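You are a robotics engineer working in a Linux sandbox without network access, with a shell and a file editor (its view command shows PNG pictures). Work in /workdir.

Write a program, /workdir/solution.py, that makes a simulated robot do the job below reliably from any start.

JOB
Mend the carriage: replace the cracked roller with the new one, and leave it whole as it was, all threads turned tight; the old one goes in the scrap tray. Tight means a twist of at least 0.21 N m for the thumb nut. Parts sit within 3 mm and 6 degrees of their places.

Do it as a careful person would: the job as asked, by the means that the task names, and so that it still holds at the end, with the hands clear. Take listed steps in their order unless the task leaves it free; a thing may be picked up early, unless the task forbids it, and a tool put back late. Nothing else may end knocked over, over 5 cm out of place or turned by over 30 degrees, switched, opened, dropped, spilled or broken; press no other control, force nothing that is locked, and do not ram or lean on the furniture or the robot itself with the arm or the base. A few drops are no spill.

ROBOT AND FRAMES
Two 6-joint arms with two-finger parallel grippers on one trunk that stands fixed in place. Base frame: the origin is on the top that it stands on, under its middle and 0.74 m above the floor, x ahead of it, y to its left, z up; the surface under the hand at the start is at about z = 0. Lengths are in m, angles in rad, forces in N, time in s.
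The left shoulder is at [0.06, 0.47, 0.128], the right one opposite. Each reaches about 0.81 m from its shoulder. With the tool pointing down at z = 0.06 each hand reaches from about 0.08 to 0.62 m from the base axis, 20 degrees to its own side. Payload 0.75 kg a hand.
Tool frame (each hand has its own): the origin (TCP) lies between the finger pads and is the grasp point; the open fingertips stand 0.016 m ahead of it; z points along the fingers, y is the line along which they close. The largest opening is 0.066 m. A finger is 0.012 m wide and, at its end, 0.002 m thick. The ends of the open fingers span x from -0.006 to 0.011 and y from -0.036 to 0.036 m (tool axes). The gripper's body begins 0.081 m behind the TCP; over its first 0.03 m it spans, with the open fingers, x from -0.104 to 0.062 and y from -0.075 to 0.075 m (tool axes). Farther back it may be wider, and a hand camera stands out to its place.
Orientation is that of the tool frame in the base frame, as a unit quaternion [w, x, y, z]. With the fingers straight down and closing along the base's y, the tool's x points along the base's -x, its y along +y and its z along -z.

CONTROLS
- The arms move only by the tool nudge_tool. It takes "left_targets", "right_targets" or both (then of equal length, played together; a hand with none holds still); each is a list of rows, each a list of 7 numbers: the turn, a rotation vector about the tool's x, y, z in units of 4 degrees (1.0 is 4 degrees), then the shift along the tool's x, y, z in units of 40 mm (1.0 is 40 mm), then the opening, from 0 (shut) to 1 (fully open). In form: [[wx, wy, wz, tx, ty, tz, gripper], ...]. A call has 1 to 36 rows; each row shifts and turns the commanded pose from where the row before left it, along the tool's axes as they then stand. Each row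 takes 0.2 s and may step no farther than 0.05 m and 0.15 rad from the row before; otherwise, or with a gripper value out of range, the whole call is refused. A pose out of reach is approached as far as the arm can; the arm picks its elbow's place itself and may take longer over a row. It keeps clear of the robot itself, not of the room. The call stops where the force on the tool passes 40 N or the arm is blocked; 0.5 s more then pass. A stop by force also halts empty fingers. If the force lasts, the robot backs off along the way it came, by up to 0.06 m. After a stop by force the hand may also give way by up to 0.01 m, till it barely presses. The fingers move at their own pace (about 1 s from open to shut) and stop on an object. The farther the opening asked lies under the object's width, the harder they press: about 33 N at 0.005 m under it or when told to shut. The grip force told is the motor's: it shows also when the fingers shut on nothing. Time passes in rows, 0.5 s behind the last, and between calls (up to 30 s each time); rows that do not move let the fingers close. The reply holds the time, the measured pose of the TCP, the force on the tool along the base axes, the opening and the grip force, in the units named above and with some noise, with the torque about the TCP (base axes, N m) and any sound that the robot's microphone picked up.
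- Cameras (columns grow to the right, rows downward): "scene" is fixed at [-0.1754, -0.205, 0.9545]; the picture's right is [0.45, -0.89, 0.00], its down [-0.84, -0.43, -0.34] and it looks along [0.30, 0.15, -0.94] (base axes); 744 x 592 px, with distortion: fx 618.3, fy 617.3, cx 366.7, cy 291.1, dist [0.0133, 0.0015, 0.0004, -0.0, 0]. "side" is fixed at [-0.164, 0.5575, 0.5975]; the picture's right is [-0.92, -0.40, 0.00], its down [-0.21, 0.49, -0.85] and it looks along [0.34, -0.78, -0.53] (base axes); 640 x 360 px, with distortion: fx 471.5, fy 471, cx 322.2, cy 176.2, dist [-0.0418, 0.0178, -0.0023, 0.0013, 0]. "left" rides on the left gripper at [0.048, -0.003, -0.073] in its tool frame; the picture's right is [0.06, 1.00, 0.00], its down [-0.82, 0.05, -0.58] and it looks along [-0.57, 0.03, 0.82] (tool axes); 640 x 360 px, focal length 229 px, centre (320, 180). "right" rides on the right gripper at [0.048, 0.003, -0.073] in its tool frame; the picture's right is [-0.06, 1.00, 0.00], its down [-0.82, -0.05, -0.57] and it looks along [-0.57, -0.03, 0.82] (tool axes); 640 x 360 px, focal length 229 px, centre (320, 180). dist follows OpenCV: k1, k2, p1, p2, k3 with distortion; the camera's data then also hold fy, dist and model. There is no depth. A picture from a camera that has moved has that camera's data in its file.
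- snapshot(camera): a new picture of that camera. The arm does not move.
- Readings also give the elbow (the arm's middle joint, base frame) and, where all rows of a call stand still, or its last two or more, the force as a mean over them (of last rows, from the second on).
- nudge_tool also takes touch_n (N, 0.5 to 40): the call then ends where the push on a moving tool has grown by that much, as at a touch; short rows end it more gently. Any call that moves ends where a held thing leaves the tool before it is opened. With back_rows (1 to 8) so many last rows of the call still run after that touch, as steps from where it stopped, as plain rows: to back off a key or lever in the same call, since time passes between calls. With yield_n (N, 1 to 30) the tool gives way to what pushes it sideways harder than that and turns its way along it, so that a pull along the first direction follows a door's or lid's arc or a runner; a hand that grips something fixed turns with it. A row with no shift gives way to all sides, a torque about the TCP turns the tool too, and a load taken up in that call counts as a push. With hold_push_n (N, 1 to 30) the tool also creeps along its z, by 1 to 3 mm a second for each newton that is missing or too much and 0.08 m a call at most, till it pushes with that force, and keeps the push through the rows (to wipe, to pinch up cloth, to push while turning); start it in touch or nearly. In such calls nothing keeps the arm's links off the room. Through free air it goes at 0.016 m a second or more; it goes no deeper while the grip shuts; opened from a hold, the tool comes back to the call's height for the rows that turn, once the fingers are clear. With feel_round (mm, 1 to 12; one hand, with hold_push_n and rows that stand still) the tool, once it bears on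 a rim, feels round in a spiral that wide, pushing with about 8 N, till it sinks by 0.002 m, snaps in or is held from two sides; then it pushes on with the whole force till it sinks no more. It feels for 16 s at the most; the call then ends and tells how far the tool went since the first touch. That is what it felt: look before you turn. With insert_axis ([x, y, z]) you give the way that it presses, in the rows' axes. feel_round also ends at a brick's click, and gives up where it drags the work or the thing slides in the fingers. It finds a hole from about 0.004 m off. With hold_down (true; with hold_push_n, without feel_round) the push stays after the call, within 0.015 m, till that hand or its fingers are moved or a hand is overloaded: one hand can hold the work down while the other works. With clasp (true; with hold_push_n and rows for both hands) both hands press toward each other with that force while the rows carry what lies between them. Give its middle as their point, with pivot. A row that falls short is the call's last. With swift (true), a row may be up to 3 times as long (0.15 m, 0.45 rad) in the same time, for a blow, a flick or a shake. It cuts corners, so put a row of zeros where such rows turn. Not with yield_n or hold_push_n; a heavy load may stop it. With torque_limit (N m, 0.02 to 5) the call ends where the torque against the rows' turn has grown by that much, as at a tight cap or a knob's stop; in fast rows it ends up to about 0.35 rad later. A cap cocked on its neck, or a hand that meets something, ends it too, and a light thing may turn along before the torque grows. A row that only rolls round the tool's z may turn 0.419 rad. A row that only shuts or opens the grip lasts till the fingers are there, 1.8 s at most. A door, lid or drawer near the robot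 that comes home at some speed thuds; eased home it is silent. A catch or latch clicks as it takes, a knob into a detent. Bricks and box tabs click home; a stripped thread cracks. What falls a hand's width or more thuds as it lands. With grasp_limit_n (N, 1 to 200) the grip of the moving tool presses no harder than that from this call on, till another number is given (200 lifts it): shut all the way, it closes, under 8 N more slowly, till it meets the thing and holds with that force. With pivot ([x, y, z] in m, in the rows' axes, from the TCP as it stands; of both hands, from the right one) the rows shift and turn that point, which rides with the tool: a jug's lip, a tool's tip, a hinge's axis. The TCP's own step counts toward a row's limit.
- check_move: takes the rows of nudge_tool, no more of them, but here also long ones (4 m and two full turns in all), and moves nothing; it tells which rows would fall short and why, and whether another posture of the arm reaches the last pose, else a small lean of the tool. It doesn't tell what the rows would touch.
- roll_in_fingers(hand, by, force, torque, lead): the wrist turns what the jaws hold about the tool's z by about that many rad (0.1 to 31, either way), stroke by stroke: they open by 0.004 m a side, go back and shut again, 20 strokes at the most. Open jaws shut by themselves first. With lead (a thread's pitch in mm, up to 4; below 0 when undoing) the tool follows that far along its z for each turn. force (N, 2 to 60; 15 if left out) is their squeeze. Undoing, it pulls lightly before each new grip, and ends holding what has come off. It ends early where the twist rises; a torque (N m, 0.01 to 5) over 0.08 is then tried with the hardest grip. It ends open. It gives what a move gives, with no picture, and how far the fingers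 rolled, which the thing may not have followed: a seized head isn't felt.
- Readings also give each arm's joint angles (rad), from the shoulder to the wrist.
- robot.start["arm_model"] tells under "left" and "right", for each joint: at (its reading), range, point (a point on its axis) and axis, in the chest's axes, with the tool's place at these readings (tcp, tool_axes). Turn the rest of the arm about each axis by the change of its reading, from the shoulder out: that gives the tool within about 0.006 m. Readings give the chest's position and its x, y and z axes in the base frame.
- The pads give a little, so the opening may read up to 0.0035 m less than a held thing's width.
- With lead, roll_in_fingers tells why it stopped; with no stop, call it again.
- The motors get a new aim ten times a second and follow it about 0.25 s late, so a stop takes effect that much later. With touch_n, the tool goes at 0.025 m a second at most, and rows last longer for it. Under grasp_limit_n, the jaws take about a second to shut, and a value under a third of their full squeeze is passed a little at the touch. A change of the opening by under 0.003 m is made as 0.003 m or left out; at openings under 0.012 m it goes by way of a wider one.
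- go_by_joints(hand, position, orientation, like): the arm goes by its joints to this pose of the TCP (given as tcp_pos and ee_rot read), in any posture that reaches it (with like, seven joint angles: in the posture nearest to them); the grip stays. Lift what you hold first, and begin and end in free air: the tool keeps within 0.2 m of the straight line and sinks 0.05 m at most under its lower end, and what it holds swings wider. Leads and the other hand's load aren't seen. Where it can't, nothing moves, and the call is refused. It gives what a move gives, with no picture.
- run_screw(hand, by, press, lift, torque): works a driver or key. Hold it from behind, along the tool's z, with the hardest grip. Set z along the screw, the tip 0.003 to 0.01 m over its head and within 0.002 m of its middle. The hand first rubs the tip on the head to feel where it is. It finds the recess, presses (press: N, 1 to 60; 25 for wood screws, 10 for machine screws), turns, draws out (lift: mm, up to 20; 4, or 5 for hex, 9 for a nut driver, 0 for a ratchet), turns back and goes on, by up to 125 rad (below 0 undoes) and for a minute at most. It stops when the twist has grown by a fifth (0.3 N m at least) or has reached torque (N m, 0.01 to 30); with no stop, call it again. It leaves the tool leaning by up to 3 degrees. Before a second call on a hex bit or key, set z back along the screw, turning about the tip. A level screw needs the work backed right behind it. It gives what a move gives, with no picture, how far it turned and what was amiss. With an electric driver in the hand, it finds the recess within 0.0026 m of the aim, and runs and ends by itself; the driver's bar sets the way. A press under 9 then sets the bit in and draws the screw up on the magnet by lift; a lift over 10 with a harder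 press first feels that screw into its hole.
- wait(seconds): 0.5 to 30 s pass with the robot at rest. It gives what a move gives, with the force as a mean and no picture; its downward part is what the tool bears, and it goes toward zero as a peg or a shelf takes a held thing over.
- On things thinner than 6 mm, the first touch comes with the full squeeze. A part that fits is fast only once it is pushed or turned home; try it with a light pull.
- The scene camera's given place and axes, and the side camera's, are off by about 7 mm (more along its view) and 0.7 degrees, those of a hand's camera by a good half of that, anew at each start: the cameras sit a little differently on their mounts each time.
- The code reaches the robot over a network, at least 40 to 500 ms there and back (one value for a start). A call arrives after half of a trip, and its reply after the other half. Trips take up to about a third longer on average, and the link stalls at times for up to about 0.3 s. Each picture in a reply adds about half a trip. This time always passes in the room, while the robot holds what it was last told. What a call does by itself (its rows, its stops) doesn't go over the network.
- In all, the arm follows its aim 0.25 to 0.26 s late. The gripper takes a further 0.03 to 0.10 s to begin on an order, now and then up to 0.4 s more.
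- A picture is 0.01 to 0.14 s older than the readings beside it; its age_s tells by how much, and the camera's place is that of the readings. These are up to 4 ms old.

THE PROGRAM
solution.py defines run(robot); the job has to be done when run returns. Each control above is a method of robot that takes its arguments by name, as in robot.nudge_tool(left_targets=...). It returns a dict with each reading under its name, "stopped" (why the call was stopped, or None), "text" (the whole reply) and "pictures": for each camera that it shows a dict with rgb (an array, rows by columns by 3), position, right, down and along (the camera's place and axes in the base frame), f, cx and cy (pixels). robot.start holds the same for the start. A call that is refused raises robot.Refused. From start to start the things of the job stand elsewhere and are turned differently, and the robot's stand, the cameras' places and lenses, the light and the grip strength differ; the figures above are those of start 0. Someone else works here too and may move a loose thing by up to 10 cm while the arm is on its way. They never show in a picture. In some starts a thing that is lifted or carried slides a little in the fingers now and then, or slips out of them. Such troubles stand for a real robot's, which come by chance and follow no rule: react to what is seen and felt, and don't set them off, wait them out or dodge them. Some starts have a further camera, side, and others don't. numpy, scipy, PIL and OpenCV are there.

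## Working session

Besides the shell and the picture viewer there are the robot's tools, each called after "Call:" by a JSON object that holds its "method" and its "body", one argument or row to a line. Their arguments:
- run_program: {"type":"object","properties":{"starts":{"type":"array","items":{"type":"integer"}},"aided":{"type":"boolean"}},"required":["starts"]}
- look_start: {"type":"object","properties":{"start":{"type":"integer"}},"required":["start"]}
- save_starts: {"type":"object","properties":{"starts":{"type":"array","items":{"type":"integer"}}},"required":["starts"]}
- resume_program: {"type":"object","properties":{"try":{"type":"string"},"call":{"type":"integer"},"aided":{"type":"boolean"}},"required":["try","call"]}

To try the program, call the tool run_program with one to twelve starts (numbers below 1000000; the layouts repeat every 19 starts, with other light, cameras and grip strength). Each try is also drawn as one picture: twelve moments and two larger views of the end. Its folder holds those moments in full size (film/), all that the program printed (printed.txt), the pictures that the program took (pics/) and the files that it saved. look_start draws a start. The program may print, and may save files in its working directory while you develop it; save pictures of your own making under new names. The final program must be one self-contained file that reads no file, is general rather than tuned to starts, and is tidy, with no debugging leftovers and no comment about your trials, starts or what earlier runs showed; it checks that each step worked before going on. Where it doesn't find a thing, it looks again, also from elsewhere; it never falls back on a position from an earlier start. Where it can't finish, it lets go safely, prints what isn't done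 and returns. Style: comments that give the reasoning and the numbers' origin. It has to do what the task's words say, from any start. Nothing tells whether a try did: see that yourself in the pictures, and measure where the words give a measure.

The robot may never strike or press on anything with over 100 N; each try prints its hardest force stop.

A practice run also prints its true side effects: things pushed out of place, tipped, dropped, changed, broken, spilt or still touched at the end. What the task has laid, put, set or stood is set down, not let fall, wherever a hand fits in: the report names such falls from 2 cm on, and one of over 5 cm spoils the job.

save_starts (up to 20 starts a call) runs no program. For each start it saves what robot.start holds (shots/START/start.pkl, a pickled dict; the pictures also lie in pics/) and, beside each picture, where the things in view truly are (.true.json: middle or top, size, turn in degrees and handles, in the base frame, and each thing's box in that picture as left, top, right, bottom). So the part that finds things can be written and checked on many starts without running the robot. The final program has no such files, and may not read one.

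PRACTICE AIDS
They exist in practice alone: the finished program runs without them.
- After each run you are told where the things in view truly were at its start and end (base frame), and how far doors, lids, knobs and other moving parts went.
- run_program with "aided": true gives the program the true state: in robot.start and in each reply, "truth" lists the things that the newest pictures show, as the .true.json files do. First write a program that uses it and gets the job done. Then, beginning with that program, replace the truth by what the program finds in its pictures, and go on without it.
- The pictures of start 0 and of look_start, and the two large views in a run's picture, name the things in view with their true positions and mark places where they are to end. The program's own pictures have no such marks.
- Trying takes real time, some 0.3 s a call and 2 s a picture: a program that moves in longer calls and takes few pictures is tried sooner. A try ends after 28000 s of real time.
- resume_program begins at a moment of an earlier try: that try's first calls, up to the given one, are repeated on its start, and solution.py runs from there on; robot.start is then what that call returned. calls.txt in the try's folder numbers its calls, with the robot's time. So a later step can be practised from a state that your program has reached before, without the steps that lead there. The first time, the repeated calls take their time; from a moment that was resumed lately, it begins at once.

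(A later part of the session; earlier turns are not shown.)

```bash
cd /workdir; python3 dev/tries.py 'runs/015_*/log.txt' buffer; python3 dev/tries.py 'runs/015_*/log.txt' roller | tail -n +5
```

```text
buffer first tries 29 ok 9 all 101 ok 27
roller first tries 13 ok 5 all 30 ok 12
deck first tries 12 ok 8 all 16 ok 12
nut first tries 24 ok 23 all 30 ok 29
start38 392 l 0 ch [ 0.5 -1.2] so [0.3 0.5] pos [ 0.3 69.5 58.8] true [ 0. 69. 59.] 1 off [ 0.4 -0.2  3.8] F [ 0.   2.8 12.5]
start38 424 r 0 ch [0.3 0.8] so [0.7 0.1] pos [  0.8 -70.8  58.1] true [  1. -71.  58.] 1 off [-0.8 -1.1 -0.3] F [-1.  -0.1  0.5]
start39 475 l 0 ch [ 0.4 -0.9] so [ 0.3 -0. ] pos [ 1.4 69.  62.2] true [ 1. 69. 63.] 2 off [0.5 0.5 4.2] F [-0.6  1.6 11.6]
start39 483 l 1 ch [ 0.4 -1.4] so [ 0.3 -0.2] pos [ 0.4 68.2 63.1] true [ 1. 68. 63.] 0 off [-0.4 -0.   4.9] F [-0.7  3.7 15.7]
start39 496 l 2 ch [ 0.4 -1.5] so [-0.3  0.8] pos [ 2.2 67.4 63.8] true [ 2. 67. 64.] 1 off [ 1.  -1.2  5.8] F [-1.7  3.4 11.8]
start39 511 l 3 ch [ 0.4 -1.6] so [-0.7 -0.5] pos [-0.3 66.4 63.8] true [ 0. 66. 64.] 1 off [ 0.5 -1.1  5.8] F [ 0.   1.8 12.9]
start39 526 l 4 ch [ 0.4 -1.6] so [-0.3 -0.5] pos [ 1.5 68.8 62.8] true [ 1. 69. 63.] 0 off [1.1 0.1 4.8] F [-1.7  4.2 13.2]
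start39 538 l 5 ch [ 0.4 -1.6] so [ 0.1 -0.4] pos [ 1.3 65.8 63.9] true [ 1. 66. 64.] 0 off [ 0.1 -0.6  5.7] F [-1.1  3.8 14.7]
start39 574 l 0 ch [ 0.4 -1.5] so [-0.1  0.2] pos [ 1.1 66.5 63.8] true [ 1. 66. 64.] 1 off [ 0.7 -2.1  5.6] F [ 0.2  2.5 15.7]
start39 586 l 1 ch [ 0.3 -1.8] so [0.1 0.7] pos [ 0.4 67.9 63.1] true [ 1. 68. 63.] 1 off [-0.6 -0.5  5. ] F [-1.4  3.7 16.5]
start39 597 l 2 ch [ 0.4 -1.8] so [-0.4 -0.2] pos [ 0.5 68.3 62.3] true [ 1. 68. 63.] 1 off [-0.7  0.8  4.1] F [-1.   4.3 15.7]
start39 612 l 3 ch [ 0.4 -2. ] so [ 0.5 -1.2] pos [-0.1 65.4 64. ] true [ 0. 65. 64.] 1 off [-0.1 -0.9  5.8] F [-1.4  3.7 15.8]
start39 623 l 4 ch [ 0.4 -2.1] so [-0.6 -0.3] pos [ 0.5 67.9 63. ] true [ 0. 68. 63.] 0 off [ 0.4 -0.2  5. ] F [-1.4  3.7 12.4]
start39 632 l 5 ch [ 0.4 -2.2] so [ 0.  -0.2] pos [ 1.6 66.1 63.8] true [ 2. 66. 64.] 0 off [0.6 0.  6.1] F [-1.6  5.5 17.2]
start39 665 l 0 ch [ 0.4 -1.9] so [ 0.  -0.5] pos [ 0.9 65.2 63.8] true [ 1. 65. 64.] 1 off [ 0.1 -2.3  5.7] F [-1.2  3.6 16.2]
start39 681 l 1 ch [ 0.4 -2.1] so [-0.2 -0.7] pos [-0.1 68.  62.9] true [ 0. 68. 63.] 1 off [-0.5  1.2  4.7] F [-1.   4.5 14.9]
start39 687 l 2 ch [ 0.4 -2.3] so [ 0.2 -0.4] pos [ 2.4 65.7 64. ] true [ 2. 66. 64.] 0 off [ 0.6 -1.   6.1] F [ 0.1  2.6 14.4]
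start39 696 l 3 ch [ 0.4 -2.4] so [-0.4 -0.1] pos [-0.7 65.2 63.9] true [-1. 65. 64.] 0 off [ 0.2 -1.8  5.9] F [-1.   3.9 15. ]
start39 716 l 4 ch [ 0.4 -2.4] so [-0.9  0.3] pos [-0.3 70.  56.6] true [ 0. 70. 57.] 1 off [-0.1  1.7 -1.1] F [-0.8  0.3  0.3]
start39 728 l 5 ch [ 0.1 -1.9] so [0.8 0.1] pos [ 1.2 66.2 64. ] true [ 1. 66. 64.] 0 off [ 0.2 -0.3  6.1] F [-1.1  2.  15.5]
start39 761 l 0 ch [ 0.1 -1.3] so [ 0.3 -0.2] pos [ 0.4 68.4 62.6] true [ 1. 68. 63.] 1 off [-0.   0.2  4.4] F [-2.   3.  11.7]
start39 769 l 1 ch [ 0.1 -1.9] so [ 0.3 -0.1] pos [ 0.1 68.1 63. ] true [ 0. 68. 63.] 0 off [-0.5  0.2  5.2] F [-1.   4.2 13.9]
start39 782 l 2 ch [ 0.1 -2.1] so [-0.4  0.2] pos [ 0.7 67.8 63.1] true [ 1. 68. 63.] 0 off [-0.   0.2  4.9] F [-2.9  6.2 20.7]
start39 789 l 3 ch [ 0.1 -2.3] so [ 0.3 -0.1] pos [-1.1 66.4 64. ] true [-1. 66. 64.] 0 off [-0.7 -0.8  6. ] F [-1.2  4.3 16.4]
start39 798 l 4 ch [ 0.2 -2.4] so [-0.1 -0.4] pos [ 0.1 67.3 63.5] true [ 0. 67. 63.] 0 off [ 0.1 -0.5  5.3] F [-1.6  3.9 15.4]
start39 810 l 5 ch [ 0.2 -2.3] so [-0.7  0.4] pos [-0.1 65.7 63.8] true [ 0. 66. 64.] 1 off [ 0.2 -0.6  6. ] F [-0.2  3.4 14.6]
start39 835 l 0 ch [ 0.3 -1.9] so [ 0.2 -0. ] pos [-0.3 70.1 55.9] true [ 0. 70. 56.] 1 off [-0.6  2.  -1.8] F [-0.4 -0.3  0.4]
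start39 848 l 1 ch [ 0.2 -2. ] so [0. 0.] pos [-0.1 67.5 63.2] true [ 0. 67. 63.] 1 off [-0.3  0.1  5.2] F [-0.5  2.8 14.5]
start39 854 l 2 ch [ 0.3 -2. ] so [ 0.  -0.4] pos [ 2.5 65.6 63.8] true [ 3. 66. 64.] 0 off [ 1.1 -1.1  5.8] F [-0.7  2.3 13.1]
start39 871 l 3 ch [ 0.2 -2.1] so [-0.4  0.2] pos [-0.8 68.2 62.8] true [-1. 68. 63.] 1 off [0.2 0.5 4.8] F [-0.4  3.4 14.6]
start39 885 l 4 ch [ 0.2 -2.2] so [ 0.1 -0.5] pos [-0.1 66.4 63.8] true [ 0. 66. 64.] 1 off [-0.6 -1.3  5.6] F [-1.   3.8 15.8]
start39 896 l 5 ch [ 0.3 -2.3] so [-0.3  0.2] pos [ 0.6 65.  64. ] true [ 1. 65. 64.] 1 off [ 0.7 -1.4  5.9] F [-1.5  3.6 16.2]
start39 929 l 0 ch [ 0.3 -2. ] so [-0.8  0.1] pos [ 0.1 67.4 63.1] true [ 0. 67. 63.] 0 off [ 0.5 -0.4  5.2] F [-0.9  3.3 13.8]
start39 936 l 1 ch [ 0.4 -2.3] so [0.  0.3] pos [ 0.3 66.  63.9] true [ 0. 66. 64.] 1 off [ 0.2 -1.3  5.9] F [-1.5  4.3 17.8]
start39 946 l 2 ch [ 0.3 -2.4] so [0.6 0.4] pos [ 1.9 66.9 63.9] true [ 2. 67. 64.] 1 off [-0.  -0.6  6. ] F [-2.5  4.5 17.7]
start39 955 l 3 ch [ 0.4 -2.4] so [-0.4  0.5] pos [-0.3 66.1 63.9] true [ 0. 66. 64.] 1 off [ 0.5 -1.3  6.1] F [-0.3  3.3 15.4]
start39 961 l 4 ch [ 0.4 -2.5] so [0.2 0.1] pos [ 0.1 69.4 56.1] true [ 0. 69. 56.] 1 off [-0.6  0.9 -1.9] F [ 0.8 -0.2  0.6]
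start39 971 l 5 ch [ 0.1 -2.3] so [ 0.4 -0.4] pos [ 1.2 63.5 64. ] true [ 1. 64. 64.] 0 off [ 0.6 -2.1  6. ] F [-1.8  3.7 15.2]
start40 361 l 0 ch [ 0.8 -0.2] so [-0.3 -0. ] pos [ 1.  68.8 62.8] true [ 1. 69. 63.] 0 off [ 0.4 -1.6  4.6] F [-0.5  3.2  6.9]
start40 375 l 1 ch [ 0.9 -0.7] so [-0.7 -0.1] pos [ 0.7 68.7 62.7] true [ 1. 69. 63.] 0 off [ 0.5 -1.5  4.6] F [-0.5  3.2 14. ]
start40 388 l 2 ch [ 0.8 -1. ] so [ 0.5 -0.4] pos [ 2.1 69.4 62.9] true [ 2. 69. 63.] 1 off [-0.2  0.   4.9] F [-2.5  2.8 15.3]
start40 407 l 3 ch [ 0.8 -1.1] so [0.1 0.6] pos [ 1.4 67.4 64. ] true [ 1. 67. 64.] 1 off [ 1.4 -2.3  5.7] F [-2.2  3.7 15.7]
start40 418 l 4 ch [ 0.8 -1.2] so [ 0.1 -0.1] pos [ 0.7 70.6 56. ] true [ 1. 70. 56.] 1 off [ 0.1  0.1 -1.9] F [ 0.2 -1.   1.6]
start40 430 l 5 ch [ 0.8 -1.2] so [-0.   0.4] pos [ 0.4 69.2 62.5] true [ 0. 69. 62.] 1 off [-0.4  0.2  4.2] F [ 0.2  3.3 14.4]
start40 459 l 0 ch [ 0.8 -0.4] so [0.7 0.2] pos [ 0.2 71.3 56.4] true [ 0. 71. 57.] 1 off [-1.3  0.3 -1.6] F [-0.1 -1.2 -0.1]
start40 493 r 0 ch [0.4 1.5] so [-0.6 -0.7] pos [  0.  -68.5  62.2] true [  0. -68.  62.] 0 off [0.6 0.7 4.2] F [0.3 0.7 9.8]
start40 509 r 1 ch [0.3 2. ] so [-0.7 -0.5] pos [ -0.7 -69.5  57.3] true [  0. -69.  57.] 1 off [-0.1 -0.9 -0.7] F [0.5 0.1 1. ]
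start40 517 r 2 ch [0.4 2.3] so [ 0.1 -0. ] pos [  0.7 -69.2  57. ] true [  1. -69.  57.] 0 off [-0.3 -1.4 -0.8] F [1.2 0.4 0.2]
start41 334 l 0 ch [-0.  -1.1] so [-0.1  0.3] pos [-0.1 69.3 59. ] true [ 0. 69. 59.] 1 off [ 0.4 -0.2  0.5] F [ 0.9 -0.8  1.3]
start41 362 r 0 ch [0.1 0.8] so [ 0.8 -0. ] pos [  2.4 -69.1  63.7] true [  3. -69.  64.] 1 off [0.7 0.8 5.4] F [0.  0.5 7.8]
start41 375 r 1 ch [0.  1.2] so [0.3 0.7] pos [  0.8 -69.5  58.2] true [  1. -69.  58.] 0 off [-0.4 -0.6  0. ] F [ 0.9 -0.4  1.2]
start43 394 l 0 ch [ 0.2 -0.6] so [ 0.3 -0.1] pos [ 1.5 66.  64.4] true [ 1. 66. 64.] 1 off [ 0.9 -3.   6.5] F [-1.   2.7 14.8]
start43 406 l 1 ch [ 0.2 -1. ] so [-0.6  0.3] pos [ 0.8 65.9 64.5] true [ 1. 66. 64.] 1 off [ 1.2 -2.6  6.4] F [-0.7  3.4 13.4]
start43 417 l 2 ch [ 0.3 -1. ] so [ 0.3 -0. ] pos [ 2.5 66.2 64.2] true [ 2. 66. 64.] 1 off [ 0.8 -1.8  6.1] F [-1.7  2.8 13.5]
start43 426 l 3 ch [ 0.1 -1.3] so [-0.1  0.6] pos [-0.3 69.6 56.6] true [ 0. 69. 56.] 1 off [ 0.3  0.9 -1.3] F [-0.5 -0.4  0.5]
start43 455 r 0 ch [-0.1  1.2] so [0.6 0.2] pos [  1.2 -67.7  63.2] true [  2. -68.  64.] 1 off [0.4 1.1 4.9] F [-0.3 -0.8 12. ]
start43 463 r 1 ch [-0.2  2. ] so [-0.4  0. ] pos [ -0.2 -69.3  57.1] true [  0. -70.  57.] 0 off [-0.1 -1.5 -1.2] F [0.6 0.5 1.1]
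start45 320 l 0 ch [ 0.6 -0.3] so [0.1 0.6] pos [ 0.2 69.  62.5] true [ 0. 69. 63.] 0 off [-0.5 -1.7  4.7] F [-1.3  4.2 12.9]
start45 334 l 1 ch [ 0.6 -0.8] so [-0.5 -0.1] pos [ 0.7 69.6 56.9] true [ 1. 70. 57.] 0 off [ 0.3 -0.1 -1.2] F [-0.3 -1.   1.5]
start45 362 r 0 ch [0.4 1.5] so [-0.2 -0.1] pos [  0.4 -68.6  58.9] true [  1. -69.  59.] 0 off [ 0.5 -0.5  0.9] F [ 0.  -0.2  1.1]
start47 327 l 0 ch [ 0.2 -1.1] so [-0.2 -0.1] pos [-0.4 68.7 62.6] true [ 0. 69. 63.] 1 off [-0.8 -0.5  4.7] F [-1.2  1.7  7.3]
start47 336 l 1 ch [ 0.4 -1.4] so [0. 0.] pos [ 0.2 70.8 54.9] true [ 0. 71. 55.] 2 off [-0.8  1.9 -2.8] F [0.  0.7 0.4]
start47 346 l 2 ch [ 0.3 -1.4] so [-0.1 -0.6] pos [ 0.7 67.7 63.3] true [ 1. 68. 63.] 1 off [-0.6 -0.6  5.8] F [-1.6  3.9 16.3]
start47 359 l 3 ch [ 0.4 -1.4] so [-0.4  0.5] pos [-0.4 68.7 62.5] true [ 0. 69. 63.] 1 off [-0.  -0.7  4.7] F [ 0.4  3.9 11.3]
start47 367 l 4 ch [ 0.4 -1.6] so [-0.4 -0.1] pos [ 0.5 69.4 56.8] true [ 1. 69. 57.] 1 off [ 0.3 -0.5 -1. ] F [-0.3 -0.1  0.6]
start47 390 r 0 ch [0.3 0.8] so [-0.1  0.5] pos [  0.7 -67.7  63.4] true [  1. -68.  64.] 0 off [0.7 0.4 5.6] F [-0.8 -2.2  9.6]
start47 405 r 1 ch [0.4 1.1] so [0.8 1.1] pos [  2.1 -64.1  64.2] true [  2. -64.  64.] 1 off [1.  2.6 5.9] F [-0.8 -0.8  8.4]
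start47 421 r 2 ch [0.3 1.4] so [-0.3  0.8] pos [  0.5 -68.3  63.1] true [  1. -68.  63.] 1 off [-0.4 -0.7  5.2] F [ 0.2 -2.  13.4]
start47 438 r 3 ch [0.4 1.5] so [0.2 0. ] pos [ -0.1 -68.9  62.3] true [  0. -69.  62.] 1 off [ 0.3 -0.7  4.5] F [-1.3 -3.2 10.3]
start47 449 r 4 ch [0.4 1.8] so [-0.6 -0.4] pos [ -0.2 -68.   62.9] true [  0. -68.  63.] 0 off [ 0.2 -1.2  5. ] F [-0.8 -2.7 13.2]
start47 455 r 5 ch [0.4 2. ] so [-0.2  0.4] pos [  0.8 -68.3  62.6] true [  1. -68.  63.] 1 off [ 0.5 -0.4  4.8] F [-0.4 -2.5 12.9]
start47 493 r 0 ch [0.4 1.4] so [0.3 0.5] pos [  0.5 -67.3  63.2] true [  1. -67.  63.] 1 off [0.2 0.1 5.2] F [-1.2 -4.2 14.4]
start47 510 r 1 ch [0.4 1.9] so [-0.4  0.1] pos [  0.9 -69.   57.3] true [  1. -69.  57.] 1 off [ 0.9 -1.  -0.5] F [-0.6 -0.1  1.4]
start50 367 r 0 ch [0.4 0.3] so [ 0.4 -0.4] pos [  0.7 -71.1  57.5] true [  1. -71.  57.] 1 off [-0.4 -0.1 -0.8] F [ 0.2 -0.2  2. ]
start52 384 r 0 ch [0.1 0.5] so [ 0.3 -0.8] pos [  1.5 -69.3  62.5] true [  2. -70.  63.] 2 off [0.4 1.  4.6] F [-2.8 -3.  15.3]
start52 395 r 1 ch [0.1 1. ] so [ 0.3 -0.5] pos [  0.7 -68.   62.9] true [  1. -68.  63.] 1 off [-0.4  1.2  5. ] F [-0.1 -2.5 13.1]
start52 401 r 2 ch [0.1 1.3] so [-0.2  0.1] pos [  1.2 -68.2  62.8] true [  1. -68.  63.] 1 off [-0.1  0.5  5. ] F [-1.2 -4.4 13.2]
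start52 409 r 3 ch [0.  1.5] so [0.2 0.5] pos [  0.6 -68.3  62.8] true [  1. -68.  63.] 0 off [ 0.7 -0.3  5.2] F [-2.6 -4.1 12.3]
start52 421 r 4 ch [0.1 1.7] so [ 0.2 -0.3] pos [  1.  -67.1  64.1] true [  1. -67.  64.] 0 off [0.4 0.8 6.2] F [-1.3 -3.1 14.3]
start52 435 r 5 ch [0.1 1.6] so [-0.1  0.6] pos [  0.5 -69.9  58.2] true [  1. -70.  58.] 1 off [ 0.  -1.1  0.5] F [-0.2  0.4  0.8]
start55 349 l 0 ch [ 0.5 -1.1] so [ 0.1 -0.3] pos [ 0.1 68.5 63.3] true [ 0. 68. 63.] 1 off [-0.3 -0.7  5.2] F [-0.1  2.9  7. ]
start55 358 l 1 ch [ 0.5 -1.5] so [0.1 0.1] pos [ 0.1 71.1 56.7] true [ 0. 71. 56.] 0 off [ 0.   2.6 -1.4] F [0.1 0.4 0. ]
start55 366 l 2 ch [ 0.3 -1.4] so [-0.5  0. ] pos [ 0.  66.8 64.4] true [ 0. 67. 64.] 0 off [-0.  -1.4  6.3] F [ 0.2  1.7 11.3]
start55 380 l 3 ch [ 0.3 -1.5] so [-0.2  0.3] pos [-0.4 67.6 64.4] true [ 0. 68. 64.] 0 off [ 0.8 -1.   6.1] F [ 0.1  0.7 13.1]
start55 396 l 4 ch [ 0.3 -1.6] so [ 0.2 -0.9] pos [-0.6 69.  63.3] true [-1. 69. 63.] 0 off [-0.5  0.6  5.2] F [-0.7  4.1 11.8]
start55 412 l 5 ch [ 0.3 -1.6] so [0.2 0.3] pos [ 0.  66.6 64.5] true [ 0. 66. 64.] 0 off [-0.1 -1.   6.2] F [-1.3  2.6 14.9]
start55 451 l 0 ch [ 0.4 -1.2] so [ 0.  -0.1] pos [ 0.2 65.1 64.4] true [ 0. 65. 64.] 1 off [ 0.4 -3.4  6.2] F [ 1.   1.4 11.7]
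start55 466 l 1 ch [ 0.4 -1.6] so [0.6 0.4] pos [ 0.8 67.3 64.4] true [ 1. 67. 64.] 1 off [ 0.4 -1.3  6.3] F [-0.1  2.2 14. ]
start55 483 l 2 ch [ 0.3 -1.7] so [-0.4 -0.5] pos [ 1.  67.4 64.4] true [ 1. 67. 64.] 1 off [ 0.5 -0.1  6.4] F [-1.6  3.1 14.3]
start55 495 l 3 ch [ 0.4 -1.9] so [0.6 0.2] pos [-1.9 68.  64.3] true [-2. 68. 64.] 0 off [-1.4  0.1  6.3] F [-0.1  3.6 14.5]
start55 507 l 4 ch [ 0.4 -1.9] so [ 0.7 -0.4] pos [-0.2 69.5 55.2] true [ 0. 69. 55.] 0 off [-0.6  0.9 -3. ] F [ 0.2 -0.4  0.2]
start55 535 r 0 ch [0.3 0.7] so [0.4 0.1] pos [  2.  -68.8  63.8] true [  2. -69.  64.] 0 off [0.6 1.4 5.7] F [-1.6 -4.6 14.3]
start55 543 r 1 ch [0.3 1.2] so [ 0.4 -0.5] pos [  0.8 -70.9  55.8] true [  1. -71.  55.] 0 off [-0.6 -0.7 -2.4] F [-0.1  0.3  1.6]
start55 558 r 2 ch [0.3 1.4] so [ 0.1 -0.9] pos [  0.9 -70.8  56.4] true [  1. -70.  56.] 1 off [-1.4 -0.6 -1.5] F [-0.6  1.1  1.6]
start55 571 r 3 ch [0.4 1.3] so [-0.4 -0. ] pos [ -0.1 -71.2  56.9] true [  0. -71.  57.] 2 off [ 0.3 -1.5 -1.2] F [0.  0.1 0.9]
start55 586 r 4 ch [0.4 1.4] so [-0.4 -0.5] pos [  0.7 -68.6  63. ] true [  1. -68.  63.] 0 off [0.3 0.2 5. ] F [-0.9 -4.  15.9]
start55 602 r 5 ch [0.4 1.2] so [-0.2  0.7] pos [  1.8 -68.9  63.5] true [  2. -69.  63.] 1 off [0.9 0.5 5.3] F [-2.4 -2.6 10.4]
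start64 374 l 0 ch [ 0.2 -0.6] so [-0.2  0.2] pos [-0.4 67.3 63. ] true [ 0. 67. 63.] 0 off [ 0.5 -2.2  4.8] F [-1.1  2.6 12.7]
start64 407 r 0 ch [0.4 0.6] so [-0.2 -0. ] pos [  0.2 -70.1  60.7] true [  1. -70.  61.] 1 off [-0.2  0.3  2.8] F [0.5 0.2 1.1]
start69 359 l 0 ch [-0.  -1.2] so [-0.1 -0.6] pos [-0.  69.1 57.7] true [ 0. 69. 57.] 1 off [ 0.8 -0.1 -0.5] F [0.3 0.  1.7]
start69 388 r 0 ch [-0.1  0.5] so [ 0.1 -0.5] pos [ -0.1 -68.7  61.7] true [  0. -68.  62.] 9 off [0.3 1.5 3.9] F [-0.8  0.6  6.9]
start38 319 r 0 ch [0.3 0.1] so [-0.1  0.7] pos [-23.1 -39.6  34.1] true [-23. -39.  34.] 2 off [-0.1 -0.2  4.9] F [-2.1 -0.6  7.8]
start38 328 r 1 ch [0.2 0.6] so [0.6 0.4] pos [-23.7 -40.3  28.9] true [-23. -40.  29.] 0 off [-1.4 -0.6 -0.3] F [0.4 2.1 1.9]
start39 311 r 0 ch [-0.1  0.5] so [0. 0.] pos [-24.  -38.3  34.5] true [-23. -38.  35.] 2 off [-0.   0.8  5.4] F [-0.4 -1.9 10.4]
start39 328 r 1 ch [-0.1  0.7] so [ 0.2 -0.6] pos [-24.  -39.3  33.4] true [-23. -39.  34.] 2 off [-0.1  0.1  3.9] F [-0.9 -3.5  6.1]
start39 337 r 2 ch [0.  0.6] so [-0.3  0.2] pos [-23.1 -38.6  34.6] true [-23. -39.  35.] 2 off [0.3 0.  5.3] F [-0.4 -0.9  6.1]
start39 352 r 3 ch [-0.   0.8] so [0.6 0.3] pos [-22.9 -36.8  35.8] true [-22. -37.  36.] 2 off [1.  1.4 6.2] F [-1.6 -1.8  6.6]
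start39 369 r 4 ch [0.  0.9] so [0.5 0.1] pos [-22.4 -36.   35.7] true [-22. -37.  36.] 2 off [0.8 1.2 6.4] F [-0.2 -2.5 13.1]
start39 388 r 5 ch [-0.   1.1] so [ 0.8 -0.1] pos [-23.3 -38.4  34.1] true [-23. -39.  34.] 2 off [-0.2  1.2  4.8] F [-1.5 -3.8 10.6]
start39 418 r 0 ch [0.1 0.9] so [ 0.2 -0.4] pos [-23.3 -37.9  34.7] true [-23. -38.  35.] 1 off [0.4 0.9 5.4] F [-1.2 -4.4  7.1]
start39 427 r 1 ch [0.1 1. ] so [-0.1  0.1] pos [-24.1 -39.8  28.3] true [-23. -40.  29.] 1 off [-0.3 -1.  -0.6] F [-1.1  3.1  2.2]
start40 280 r 0 ch [0.2 0.8] so [-0.1  0.5] pos [-23.5 -36.   35.5] true [-23. -36.  36.] 3 off [0.7 2.3 6.8] F [-0.5 -1.6  6.5]
start40 285 r 1 ch [0.2 0.9] so [0.  0.5] pos [-23.9 -39.3  29.3] true [-23. -39.  30.] 1 off [-0.1 -0.4  0.6] F [-0.3 -0.6 -0.1]
start41 264 r 0 ch [-0.3  0.2] so [-0.2 -0.5] pos [-24.4 -40.4  28.8] true [-24. -40.  29.] 1 off [-0.6  0.4 -0.3] F [0.2 0.3 1.9]
start43 275 r 0 ch [-0.5  0.6] so [0.2 0.4] pos [-23.3 -36.2  35.5] true [-23. -36.  36.] 1 off [0.4 2.6 6.3] F [-1.3 -2.5 13.3]
start43 284 r 1 ch [-0.5  0.7] so [-0.4 -0.2] pos [-24.  -38.2  34.4] true [-23. -38.  35.] 2 off [-0.   1.4  5.3] F [-1.8 -4.5  8.1]
start43 291 r 2 ch [-0.5  1. ] so [-0.1  0.1] pos [-23.7 -38.3  34.1] true [-23. -39.  35.] 1 off [-1.   0.7  4.7] F [-1.3 -4.3  9.2]
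start43 299 r 3 ch [-0.5  0.9] so [0.3 0. ] pos [-24.5 -38.7  33.5] true [-24. -39.  34.] 2 off [-0.2  0.   4.1] F [ 0.7 -3.3  8.2]
start43 309 r 4 ch [-0.4  1.2] so [ 0.4 -0.5] pos [-24.  -37.8  34.1] true [-23. -38.  35.] 1 off [-0.6  0.1  5.2] F [-0.5 -4.4  7.9]
start43 322 r 5 ch [-0.5  1.1] so [0.3 0.3] pos [-24.2 -39.3  29.7] true [-23. -40.  30.] 1 off [-0.6  0.1  0.3] F [0.3 0.2 2.1]
start45 277 l 0 ch [ 0.6 -0.1] so [0.4 0.4] pos [-23.2 -40.1  31.7] true [-23. -40.  32.] 1 off [-0.9 -0.5  4.9] F [-1.6  3.1  6.4]
start47 254 r 0 ch [-0.1  0.3] so [0.1 0.7] pos [-23.9 -38.8  34.2] true [-23. -39.  35.] 2 off [ 0.3 -0.4  5.2] F [-1.9 -2.3  9.7]
start47 265 r 1 ch [-0.2  0.6] so [ 0.2 -0.7] pos [-24.4 -39.7  27.5] true [-24. -40.  28.] 1 off [-0.5 -0.2 -1.3] F [0.4 1.6 0.4]
start50 291 r 0 ch [0.2 0.3] so [-1.4 -0.3] pos [-24.3 -40.1  28.1] true [-24. -40.  29.] 1 off [ 0.6  0.2 -0.7] F [ 0.4 -0.6  1.4]
start52 293 r 0 ch [-0.2 -0.4] so [0.2 0.6] pos [-23.9 -40.5  27.9] true [-23. -41.  29.] 2 off [-0.6 -0.2 -0.7] F [-1.4  0.4  1.6]
start55 284 r 0 ch [0.3 0.1] so [ 0.2 -0.6] pos [-21.1 -39.7  35.7] true [-21. -39.  36.] 2 off [1.5 1.5 6.6] F [-1.2 -2.7 14.4]
start55 296 r 1 ch [0.2 0.3] so [0.  0.5] pos [-23.7 -40.2  26.8] true [-23. -40.  27.] 1 off [-0.7 -0.2 -2. ] F [-0.5  0.8  1.2]
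start64 290 l 0 ch [ 0.5 -1.2] so [-0.5  0.3] pos [-23.6 -41.4  34.4] true [-23. -41.  34.] 1 off [ 0.7 -0.5  5.2] F [-0.8  3.8  9.4]
start64 301 l 1 ch [ 0.5 -1.3] so [-0.4  0.1] pos [-23.2 -41.   34.1] true [-23. -41.  34.] 1 off [1.1 0.5 5.2] F [-1.7  2.  11.1]
start64 322 l 2 ch [ 0.4 -1.2] so [-0.4  0.7] pos [-23.7 -40.3  28.7] true [-23. -40.  29.] 1 off [-0.3  0.6 -0.4] F [-1.  -1.   0.8]
start69 308 r 0 ch [-0.1  0. ] so [-0.5 -0.3] pos [-24.4 -40.7  28.5] true [-24. -41.  29.] 1 off [ 0.3 -0.2 -0.3] F [-0.4  0.2  0.7]
```

```bash
cd /workdir; sed -n 1,200p src/30_shapes.py
```

```text
# ---------------------------------------------------------------- shapes and their edges
# An edge is an array of rows (x, y, z, dx, dy, dz): points with the direction in which the edge
# runs there, anticlockwise round its shape as the camera sees it.

def segment(start, end, count, span=(0.05, 0.95)):
    start, end = np.asarray(start, float), np.asarray(end, float)
    direction = (end - start) / (np.linalg.norm(end - start) + 1e-12)
    return np.c_[start + (end - start) * np.linspace(*span, count)[:, None], np.tile(direction, (count, 1))]


def circle(radius, z, count=48):
    turn = np.arange(count) * 2 * np.pi / count
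    cos, sin = np.cos(turn), np.sin(turn)
    return np.c_[radius * cos, radius * sin, np.full(count, z), -sin, cos, 0 * turn]


def prism_outline(corners, foot, top, eye, spacing=4 * MM):
    """The outline of a low prism: the foot of the sides that face the eye, the top of the rest."""
    sides = []
    for start, end in zip(np.asarray(corners, float), np.roll(corners, -1, axis=0)):
        run = end - start
        z = foot if (eye[:2] - start) @ (run[1], -run[0]) > 0 else top
        sides.append(segment((*start, z), (*end, z), int(np.linalg.norm(run) / spacing) + 2))
    return np.vstack(sides)


def rectangle(half_x, half_y):
    return [(-half_x, -half_y), (half_x, -half_y), (half_x, half_y), (-half_x, half_y)]


def moved(matrix, edge):
    return np.c_[apply(matrix, edge[:, :3]), edge[:, 3:] @ matrix[:3, :3].T]


class Solid:
    """A cylinder (size = radius) or a box (size = two half widths) on its frame's z axis."""

    def __init__(self, size, foot, top):
        self.size, self.foot, self.top = size, foot, top

    def beside(self, points):
        """How far points lie outside its footprint; below zero within."""
        if np.isscalar(self.size):
            return np.hypot(points[..., 0], points[..., 1]) - self.size
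        past = abs(points[..., :2]) - self.size
        return np.linalg.norm(np.maximum(past, 0), axis=-1) + np.minimum(past.max(-1), 0)

    def rim(self, z):
        if np.isscalar(self.size):
            return circle(self.size, z, 16)[:, :3]
        corners = np.c_[rectangle(*self.size), np.full(4, z)]
        return np.vstack([corners, prism_outline(corners[:, :2], z, z, np.zeros(3), 15 * MM)[:, :3]])

    def outline(self, eye):
        """A cylinder's outline, and the near arc of the face that shows."""
        rims = circle(self.size, self.foot), circle(self.size, self.top)
        facing = (rims[0][:, :2] @ eye[:2] / self.size - self.size) / np.linalg.norm(eye)
        shown = eye[2] < self.foot, eye[2] > self.top
        outline = [rim[(facing > 0) != face] for rim, face in zip(rims, shown)]
        count = int((self.top - self.foot) * facing.max() / (2.5 * MM))
        outline += [segment(rims[0][k, :3], rims[1][k, :3], count, (0.2, 0.8))
                    for k in np.flatnonzero((facing > 0) != np.roll(facing > 0, 1))]
        outline = np.vstack(outline)
        outward, to_eye = outline[:, :3] - (0, 0, (self.foot + self.top) / 2), eye - outline[:, :3]
        outline[:, 3:] *= np.sign((np.cross(outward, outline[:, 3:]) * to_eye).sum(1))[:, None]
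        return outline, np.vstack([rim[(facing > 0.15) & face] for rim, face in zip(rims, shown)])

    def hides(self, points, eye, margin):
        ray = eye - points
        ray = np.where(abs(ray) < 1e-9, 1e-9, ray)
        ends = [np.array([self.foot - points[:, 2], self.top - points[:, 2]]) / ray[:, 2]]
        if np.isscalar(self.size):
            a, b = (ray[:, :2] ** 2).sum(1), (points[:, :2] * ray[:, :2]).sum(1)
            c = (points[:, :2] ** 2).sum(1) - (self.size + margin) ** 2
            root = np.sqrt(np.maximum(b * b - a * c, 0))
            ends.append(np.array([-b - root, -b + root]) / a)
        else:
            for axis, half in enumerate(np.add(self.size, margin)):
                ends.append(np.array([-half - points[:, axis], half - points[:, axis]]) / ray[:, axis])
        ends = np.sort(ends, axis=1)
        return np.maximum(ends[:, 0].max(0), 0.005) < np.minimum(ends[:, 1].min(0), 1)


class Shape:
    """Solids of one colour, with the frame in the middle of their foot.

    Seen from above, the colour fills at least `share` of a band as wide as `band` inside the
    outline. `round` says that a turn about its z axis makes no difference, and `squash` is the
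    share of its width that it loses between the fingers.
    """

    squash = 0.0

    def __init__(self, solids, colour=None, share=0.6, band=0.0):
        self.solids, self.colour, self.share, self.band = solids, colour, share, band
        self.round = all(np.isscalar(solid.size) for solid in solids)
        self.height = max(solid.top for solid in solids)
        self.extent = max(np.linalg.norm(solid.size) for solid in solids)
        self.middle = np.array([0, 0, self.height / 2])
        self.corners = np.vstack([solid.rim(z) for solid in solids for z in (solid.foot, solid.top)])
        self.footprint = np.vstack([solid.rim(0) for solid in solids])

    def beside(self, points):
        return np.min([solid.beside(points) for solid in self.solids], axis=0)

    def bands(self, points):
        """Which points lie just within its outline, and which just around it.

        Seen aslant, a thing reaches past its outline by up to half its height.
        """
        outside = self.beside(points)
        past = outside - self.height / 2
        return (outside < 0) & (outside > -self.band), (past > 2 * MM) & (past < 8 * MM)

    def clearance(self, points):
        return np.min([np.maximum(solid.beside(points), np.maximum(points[..., 2] - solid.top, solid.foot - points[..., 2]))
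                       for solid in self.solids], axis=0)

    def hides(self, points, eye, margin):
        return np.any([solid.hides(points, eye, margin) for solid in self.solids], axis=0)

    def lowest(self, place):
        return apply(place, self.corners)[:, 2].min()

    def upside_down(self, place):
        """Turned over so that its main body stays where it is."""
        return place @ twist([np.pi, 0, 0, 0, 0, self.solids[0].foot + self.solids[0].top])

    def either_way(self, place):
        return [place] + [self.upside_down(place)] * bool(self.boss)


class Ring(Shape):
    """A roller, buffer or nut.

    Its side shows between the heights `rims`. `circles` are the radii of further sharp edges on
    its upper and its lower face. Only the nut has a `boss`, on which it stands, and so a right way up.
    """

    def __init__(self, radius, height, rims, circles, colour, band, boss=None, chamfered=False):
        super().__init__([Solid(radius, rims[0] if boss else 0, height)] + [Solid(boss, 0, rims[0])] * bool(boss),
                         colour, band=band)
        self.radius, self.side, self.circles = radius, Solid(radius, *rims), circles
        self.boss, self.chamfered = self.solids[1] if boss else None, chamfered

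    def edges(self, eye):
        """Its outline against what lies behind it, and the edges within that."""
        outline, near_arc = self.side.outline(eye)
        inner = [near_arc[:0 if self.chamfered else None]]
        if abs(eye[2] - self.middle[2]) > 0.3 * np.linalg.norm(eye):
            z, radii = (self.height, self.circles[0]) if eye[2] > 0 else (0, self.circles[-1])
            inner += [circle(radius, z, 28 if self.boss else 18) for radius in radii]
        if self.boss:
            # Brass on brass hardly shows, so the boss counts only where it stands out beside the head.
            boss = self.boss.outline(eye)[0]
            outline = np.vstack([outline[~self.boss.hides(2 * outline[:, :3] - eye, eye, 0)],
                                 boss[~self.side.hides(2 * boss[:, :3] - eye, eye, 0)]])
        return outline, np.vstack(inner)

    def attitudes(self):
        """Rotations that point its axis every way, about 18 degrees apart (a spiral on the sphere)."""
        index = np.arange(120 if self.boss else 64)
        return Rotation.from_euler("ZY", np.c_[index * 2.4, np.arccos(1 - index / 60)]).as_matrix()


class Deck(Shape):
    """The plate with the cup in its middle and a hole for each stud."""

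    radius, plate, half, boss = 29 * MM, 7.25 * MM, (23.9 * MM, 86.9 * MM), None

    def __init__(self):
        super().__init__([Solid(self.half, 0, self.plate), Solid(self.radius, 0, 16 * MM)], "pale", band=15 * MM)

    def edges(self, eye):
        """The far sides, the holes and the cup's floor.

        A near side mirrors its surroundings, so that either of its two edges may be the one that shows.
        """
        outline = prism_outline(rectangle(*self.half), 0, self.plate, eye)
        outline = outline[outline[:, 2] > 0]
        holes = [moved(upright(y=y), circle(3.9 * MM, self.plate, 16)) for y in (-STUD_Y, STUD_Y)]
        return (outline[~self.solids[1].hides(outline[:, :3], eye, 2 * MM)],
                np.vstack([circle(23.9 * MM, 10.9 * MM), *holes]))

    def attitudes(self):
        """Every turn, and as far aslant as it can lean on the carriage."""
        return Rotation.from_euler("ZXY", grid(np.arange(-90, 90, 6), np.arange(-24, 25, 12), [-20, 0, 20]),
                                   degrees=True).as_matrix()


class Tray(Shape):
    floor, wall = 4 * MM, 2 * MM

    def __init__(self):
        super().__init__([Solid((50 * MM, 65 * MM), 0, 26 * MM)], "tray", 0.8, 20 * MM)

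    def clearance(self, points):
        """It is hollow, but for points down on the top."""
        outside = self.beside(points)
        off_wall = np.where(points[..., 2] > MM, abs(outside + self.wall) - self.wall, outside)
```

```bash
cd /workdir; python3 dev/tries.py 'runs/015_*/log.txt' deck | tail -n +5; python3 dev/tries.py 'runs/015_*/log.txt' nut | tail -n +5; for s in 38 39 40 41 43 45 47 50 52 55 64 69; do echo -n "$s: "; grep -h -B2 "locate deck True" runs/015_start$s/log.txt | grep -E "look|locate" | tail -2 | sed -E 's/.*chassis/ch/; s/.*locate deck True//; s/shares \[.*\] true/true/' | tr '\n' ' '; echo; done
```

```text
start38 355 l 0 ch [0.4 0.2] so [0.7 0.1] pos [ 0.5 -0.6 62.6] true [ 1. -1. 63.] 0 off [-0.3 -0.9  4.4] F [-2.2  3.7  8.3]
start38 370 l 1 ch [0.4 0.2] so [-0.7  0.3] pos [-0.3 -0.3 59. ] true [ 0. -1. 60.] 1 off [-0.2 -1.   0.7] F [-0.2 -0.2  0.2]
start39 455 l 0 ch [0.6 0.6] so [0.3 0.6] pos [ 0.9 -0.2 58.7] true [ 1.  0. 59.] 1 off [-0.1 -1.1  0.8] F [-0.2 -1.   1.1]
start40 331 l 0 ch [0.6 0.6] so [ 0.1 -0.1] pos [ 0.5  0.7 57.7] true [ 1.  1. 58.] 1 off [-0.3  0.1 -0.1] F [ 0.5 -0.5  0.3]
start41 295 l 0 ch [0.  0.3] so [-0.3 -0.4] pos [ 0.6 -2.6 63.1] true [ 0. -3. 64.] 1 off [ 0.7 -2.3  5. ] F [-0.2 -0.1  7.3]
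start41 308 l 1 ch [0.1 0.2] so [-0.1  0.4] pos [-0.3  1.5 56.5] true [ 0.  1. 57.] 0 off [-0.1  0.8 -1.6] F [ 0.6 -1.1 -0.1]
start43 354 l 0 ch [0.1 0.7] so [-0.4  0.7] pos [ 0.4 -1.7 64.9] true [ 1. -1. 66.] 1 off [ 0.9 -2.6  7.1] F [-0.6 -0.3  8.1]
start43 366 l 1 ch [0.2 0.7] so [-0.3  0.5] pos [-0.  -0.2 59.4] true [ 0.  0. 60.] 1 off [ 0.2 -0.9  1.7] F [ 0.  -1.  -0.2]
start45 299 l 0 ch [0.5 0.6] so [-0.4 -0.2] pos [-0.2  1.4 56.7] true [ 0.  2. 58.] 0 off [-0.4  1.2 -0.9] F [-0.3  0.9 -0.6]
start47 293 l 0 ch [ 0.  -0.2] so [ 0.1 -0.2] pos [ 0.7 -1.  61.9] true [ 1. -1. 62.] 1 off [ 0.3 -0.4  4.1] F [-1.3 -0.5  3.8]
start47 300 l 1 ch [0.3 0.1] so [ 0.3 -0.2] pos [ 0.2  0.1 58.2] true [ 0.  0. 59.] 1 off [-0.7  0.4  0.4] F [-1.1  0.1  0.1]
start50 322 l 0 ch [ 0.3 -0.1] so [ 0.2 -0.6] pos [ 0.7 -0.8 59.9] true [ 1. -1. 61.] 1 off [-0.1 -0.2  2.1] F [-0.3  1.   0.2]
start52 321 l 0 ch [ 0.4 -0. ] so [0.5 0.4] pos [-0.1  0.6 59.5] true [ 0.  1. 60.] 0 off [-0.8  0.5  1.5] F [-0.5  1.2 -1. ]
start55 325 l 0 ch [0.5 0.3] so [-0.1 -0.1] pos [ 0.  -0.5 60.4] true [ 0. -1. 61.] 1 off [-0.5 -0.6  2.3] F [ 0.2 -0.7 -0.1]
start64 346 l 0 ch [ 0.3 -0.3] so [-0.3  0.5] pos [ 0.1 -1.  58.9] true [ 0. -1. 59.] 0 off [ 0.3 -0.8  1. ] F [1.  0.6 0.2]
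start69 336 l 0 ch [-0.1 -0.2] so [0.7 0.4] pos [ 0.  -0.8 60.9] true [ 0. -1. 62.] 1 off [-0.3 -0.1  3.2] F [ 0.9  0.6 -0.6]
start38 455 r 0 ch [0.3 0.3] so [-0.6 -0.4] pos [  0.8 -68.1  64.5] true [  1. -68.  64.] 1 off [0.6 2.2 3.4] F [0.  1.2 1.2]
start38 490 r 0 ch [0.3 0.3] so [0.2 0.4] pos [  0.8 -67.7  64.3] true [  1. -68.  64.] 1 off [-0.2  1.6  3.1] F [0.2 0.  7.7]
start38 503 r 1 ch [0.4 1.1] so [-0.2 -0.2] pos [  2.5 -68.5  64.3] true [  3. -69.  64.] 1 off [1.7 0.9 2.9] F [-0.6  1.3  5. ]
start38 515 r 2 ch [0.5 1.5] so [ 0.4 -0.2] pos [  0.2 -69.7  63.2] true [  1. -70.  63.] 0 off [-1.8 -0.5  2.1] F [-0.5  0.1  6. ]
start38 590 l 0 ch [ 0.2 -0.2] so [-0.5 -0.4] pos [ 0.4 70.1 63.3] true [ 0. 70. 63.] 0 off [0.8 0.8 1.7] F [-1.4  2.1 12. ]
start40 545 r 0 ch [0.3 1.6] so [-0.1 -0.6] pos [  0.3 -67.3  64.1] true [  1. -67.  64.] 0 off [0.4 1.6 3.3] F [0.3 0.7 4.6]
start40 587 r 0 ch [-0.1  0.9] so [-0.2 -0.5] pos [ -0.3 -70.4  63.2] true [  0. -70.  63.] 1 off [ 0.7 -0.8  2.7] F [-0.8 -1.1  3.7]
start40 677 l 0 ch [-0.2  0.1] so [-0.5  0.2] pos [-0.1 70.7 63.1] true [ 0. 70. 63.] 0 off [-0.2 -0.5  2.1] F [-1.5  0.3  7. ]
start41 416 r 0 ch [0.4 0.2] so [-0.6  0.1] pos [  0.4 -70.4  63.2] true [  1. -70.  63.] 0 off [-0.1 -0.2  2.2] F [-1.   1.6  3.4]
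start41 493 l 0 ch [ 0.1 -0.2] so [ 0. -0.] pos [ 0.2 67.5 64.4] true [ 0. 67. 64.] 0 off [ 0.1 -1.9  3.5] F [-1.1 -0.8  8.2]
start41 508 l 1 ch [ 0.1 -0.3] so [0.  0.4] pos [ 0.7 67.7 64.3] true [ 1. 68. 64.] 1 off [ 0.6 -2.7  3.2] F [ 0.6  0.4 10.8]
start41 522 l 2 ch [ 0.3 -0.6] so [0.4 0.3] pos [ 0.2 70.2 63.4] true [ 0. 70. 63.] 0 off [-0.4  0.5  2. ] F [ 0.   2.3 11.4]
start43 491 r 0 ch [0.1 1.6] so [-0.6 -0.3] pos [ -0.1 -69.6  63. ] true [  0. -70.  63.] 0 off [ 0.1 -0.3  2.2] F [-2.4 -5.2  7.7]
start43 584 l 0 ch [-0.  -0.1] so [-0.3 -0. ] pos [ 0.2 70.3 63.2] true [ 0. 70. 63.] 0 off [-0.3  0.6  2. ] F [-0.4  0.6  9. ]
start45 386 r 0 ch [0.6 1.4] so [-0.2 -0.3] pos [  0.2 -69.7  63.6] true [  1. -70.  63.] 0 off [ 0.7 -1.2  2.2] F [-2.  -0.4  5.2]
start45 486 l 0 ch [-0.2 -0.4] so [-0.7 -0.1] pos [-0.3 70.7 63.2] true [ 0. 71. 63.] 0 off [-0.5 -0.   2.4] F [-2.4  1.9 12. ]
start47 536 r 0 ch [0.5 1.3] so [0.1 0.1] pos [  0.2 -69.5  63.2] true [  1. -69.  63.] 0 off [ 0.1 -1.6  2. ] F [-1.7 -4.3  8.6]
start47 627 l 0 ch [ 0.  -0.9] so [-0.2  0.4] pos [ 0.5 69.8 63.3] true [ 0. 70. 63.] 0 off [-0.2 -0.3  2.4] F [-1.8  0.3  3.1]
start50 390 r 0 ch [0.1 0.6] so [-0.1  0.3] pos [ -0.1 -70.1  63.4] true [  0. -70.  63.] 0 off [-0.5 -0.3  2.2] F [-0.3 -1.5  8.6]
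start50 500 l 0 ch [-0.3 -0.6] so [-0.2  1.8] pos [-0.3 70.3 63.4] true [ 0. 70. 63.] 0 off [ 0.3 -0.9  2.7] F [-1.9  3.1 11.7]
start52 459 r 0 ch [0.3 0.8] so [-0.1 -0.3] pos [  0.5 -70.1  63. ] true [  1. -70.  63.] 0 off [ 0.2 -0.   2.3] F [-3.4 -1.5  7.2]
start52 549 l 0 ch [-0.2 -0.8] so [-0.7  0.4] pos [-0.3 67.3 63.7] true [ 0. 67. 64.] 1 off [ 0.8 -1.6  2.2] F [-0.6  1.1  1. ]
start52 557 l 1 ch [ 0.  -0.7] so [0.1 0.1] pos [ 1.  67.3 64.1] true [ 1. 68. 64.] 2 off [ 1.4 -0.9  3.1] F [0.3 1.4 4.2]
start55 664 r 0 ch [0.3 0.9] so [0.1 1.2] pos [  1.3 -68.4  64.3] true [  2. -68.  64.] 1 off [0.  0.6 3. ] F [-1.7 -2.7  7.1]
start55 750 l 0 ch [-0.  -0.5] so [-0.6 -0.1] pos [ 0.1 69.8 63.3] true [ 0. 70. 63.] 0 off [ 0.8 -0.5  2.2] F [-1.2  1.2  4.1]
start64 434 r 0 ch [0.5 0.4] so [-0.4 -0.1] pos [ -0.  -70.2  63. ] true [  0. -70.  63.] 0 off [-0.3  0.4  2.3] F [0.1 0.3 8.2]
start64 542 l 0 ch [-0.5 -0.1] so [-0.3  0.4] pos [-0.7 70.2 63. ] true [ 0. 70. 63.] 0 off [0.3 0.1 2. ] F [-1.   2.6 13.6]
start69 423 r 0 ch [-0.3  1.3] so [-0.3 -0.1] pos [ -0.8 -69.7  62.9] true [  0. -70.  63.] 0 off [0.4 0.  2.1] F [-0.2 -2.5  3.2]
start69 547 l 0 ch [-0.6 -0.4] so [ 1.  -0.1] pos [ 1.5 67.9 64.3] true [ 2. 68. 64.] 1 off [ 0.6 -2.3  3.3] F [0.8 0.7 5.3]
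start69 557 l 1 ch [-0.2 -0.5] so [-0.5  0.3] pos [-0.2 70.3 63.3] true [ 0. 70. 63.] 0 off [1.2 0.2 2.4] F [-1.9  1.   9.4]
38: ch [0.4 0.1] 0.34  [-0.6 -0.1 35.3] tilt [0.1 0.2] yaw 0.2 T 0 true [-1.  0. 36.] tilt 0 yaw 0.0 
39: ch [0.6 0.4] 0.06  [ 0.7 -0.4 35.7] tilt [0.2 0.1] yaw 0.2 T 0 true [ 1. -1. 36.] tilt 0 yaw 0.0 
40: ch [0.6 0.6] 0.19  [ 0.5  0.4 35.5] tilt [ 0.1 -0.1] yaw -0.2 T 0 true [ 1.  1. 36.] tilt 0 yaw 0.0 
41: ch [0.1 0.3] 0.27  [-0.1  0.8 35.6] tilt [0.3 0.1] yaw 0.1 T 0 true [ 0.  1. 36.] tilt 0 yaw 0.0 
43: ch [0.2 0.6] 0.22  [ 0.1 -0.6 35.7] tilt [-0.1 -0. ] yaw 0.4 T 0 true [ 0.  0. 36.] tilt 0 yaw 0.0 
45: ch [0.6 0.6] 0.02  [ 0.7  0.4 35.6] tilt [ 0. -0.] yaw 0.1 T 0 true [ 1.  1. 36.] tilt 0 yaw 0.0 
47: ch [0.4 0.1] 0.22  [ 0.7 -0.7 35.7] tilt [ 0.2 -0. ] yaw -0.2 T 0 true [ 1. -1. 36.] tilt 0 yaw 0.0 
50: ch [ 0.6 -0.2] -0.00  [ 0.8 -1.2 35.6] tilt [-0.1  0.1] yaw -0.0 T 0 true [ 1. -1. 36.] tilt 0 yaw 0.0 
52: ch [0.4 0. ] 0.57  [ 0.4 -0.4 35.8] tilt [0.6 0.1] yaw 0.5 T 1 true [ 1.  0. 36.] tilt 0 yaw 1.0 
55: ch [0.5 0.3] 0.10  [ 0.3  0.6 35.5] tilt [0.1 0.1] yaw 0.3 T 0 true [ 0.  0. 36.] tilt 0 yaw 0.0 
64: ch [ 0.4 -0.3] 0.31  [ 0.2 -1.2 35.7] tilt [0.2 0.1] yaw 0.3 T 0 true [ 0. -1. 36.] tilt 0 yaw 0.0 
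69: ch [ 0.2 -0.3] 0.01  [ 0.1 -1.1 35.5] tilt [-0.1  0. ] yaw -0.0 T 0 true [ 0. -1. 36.] tilt 0 yaw 0.0 
```

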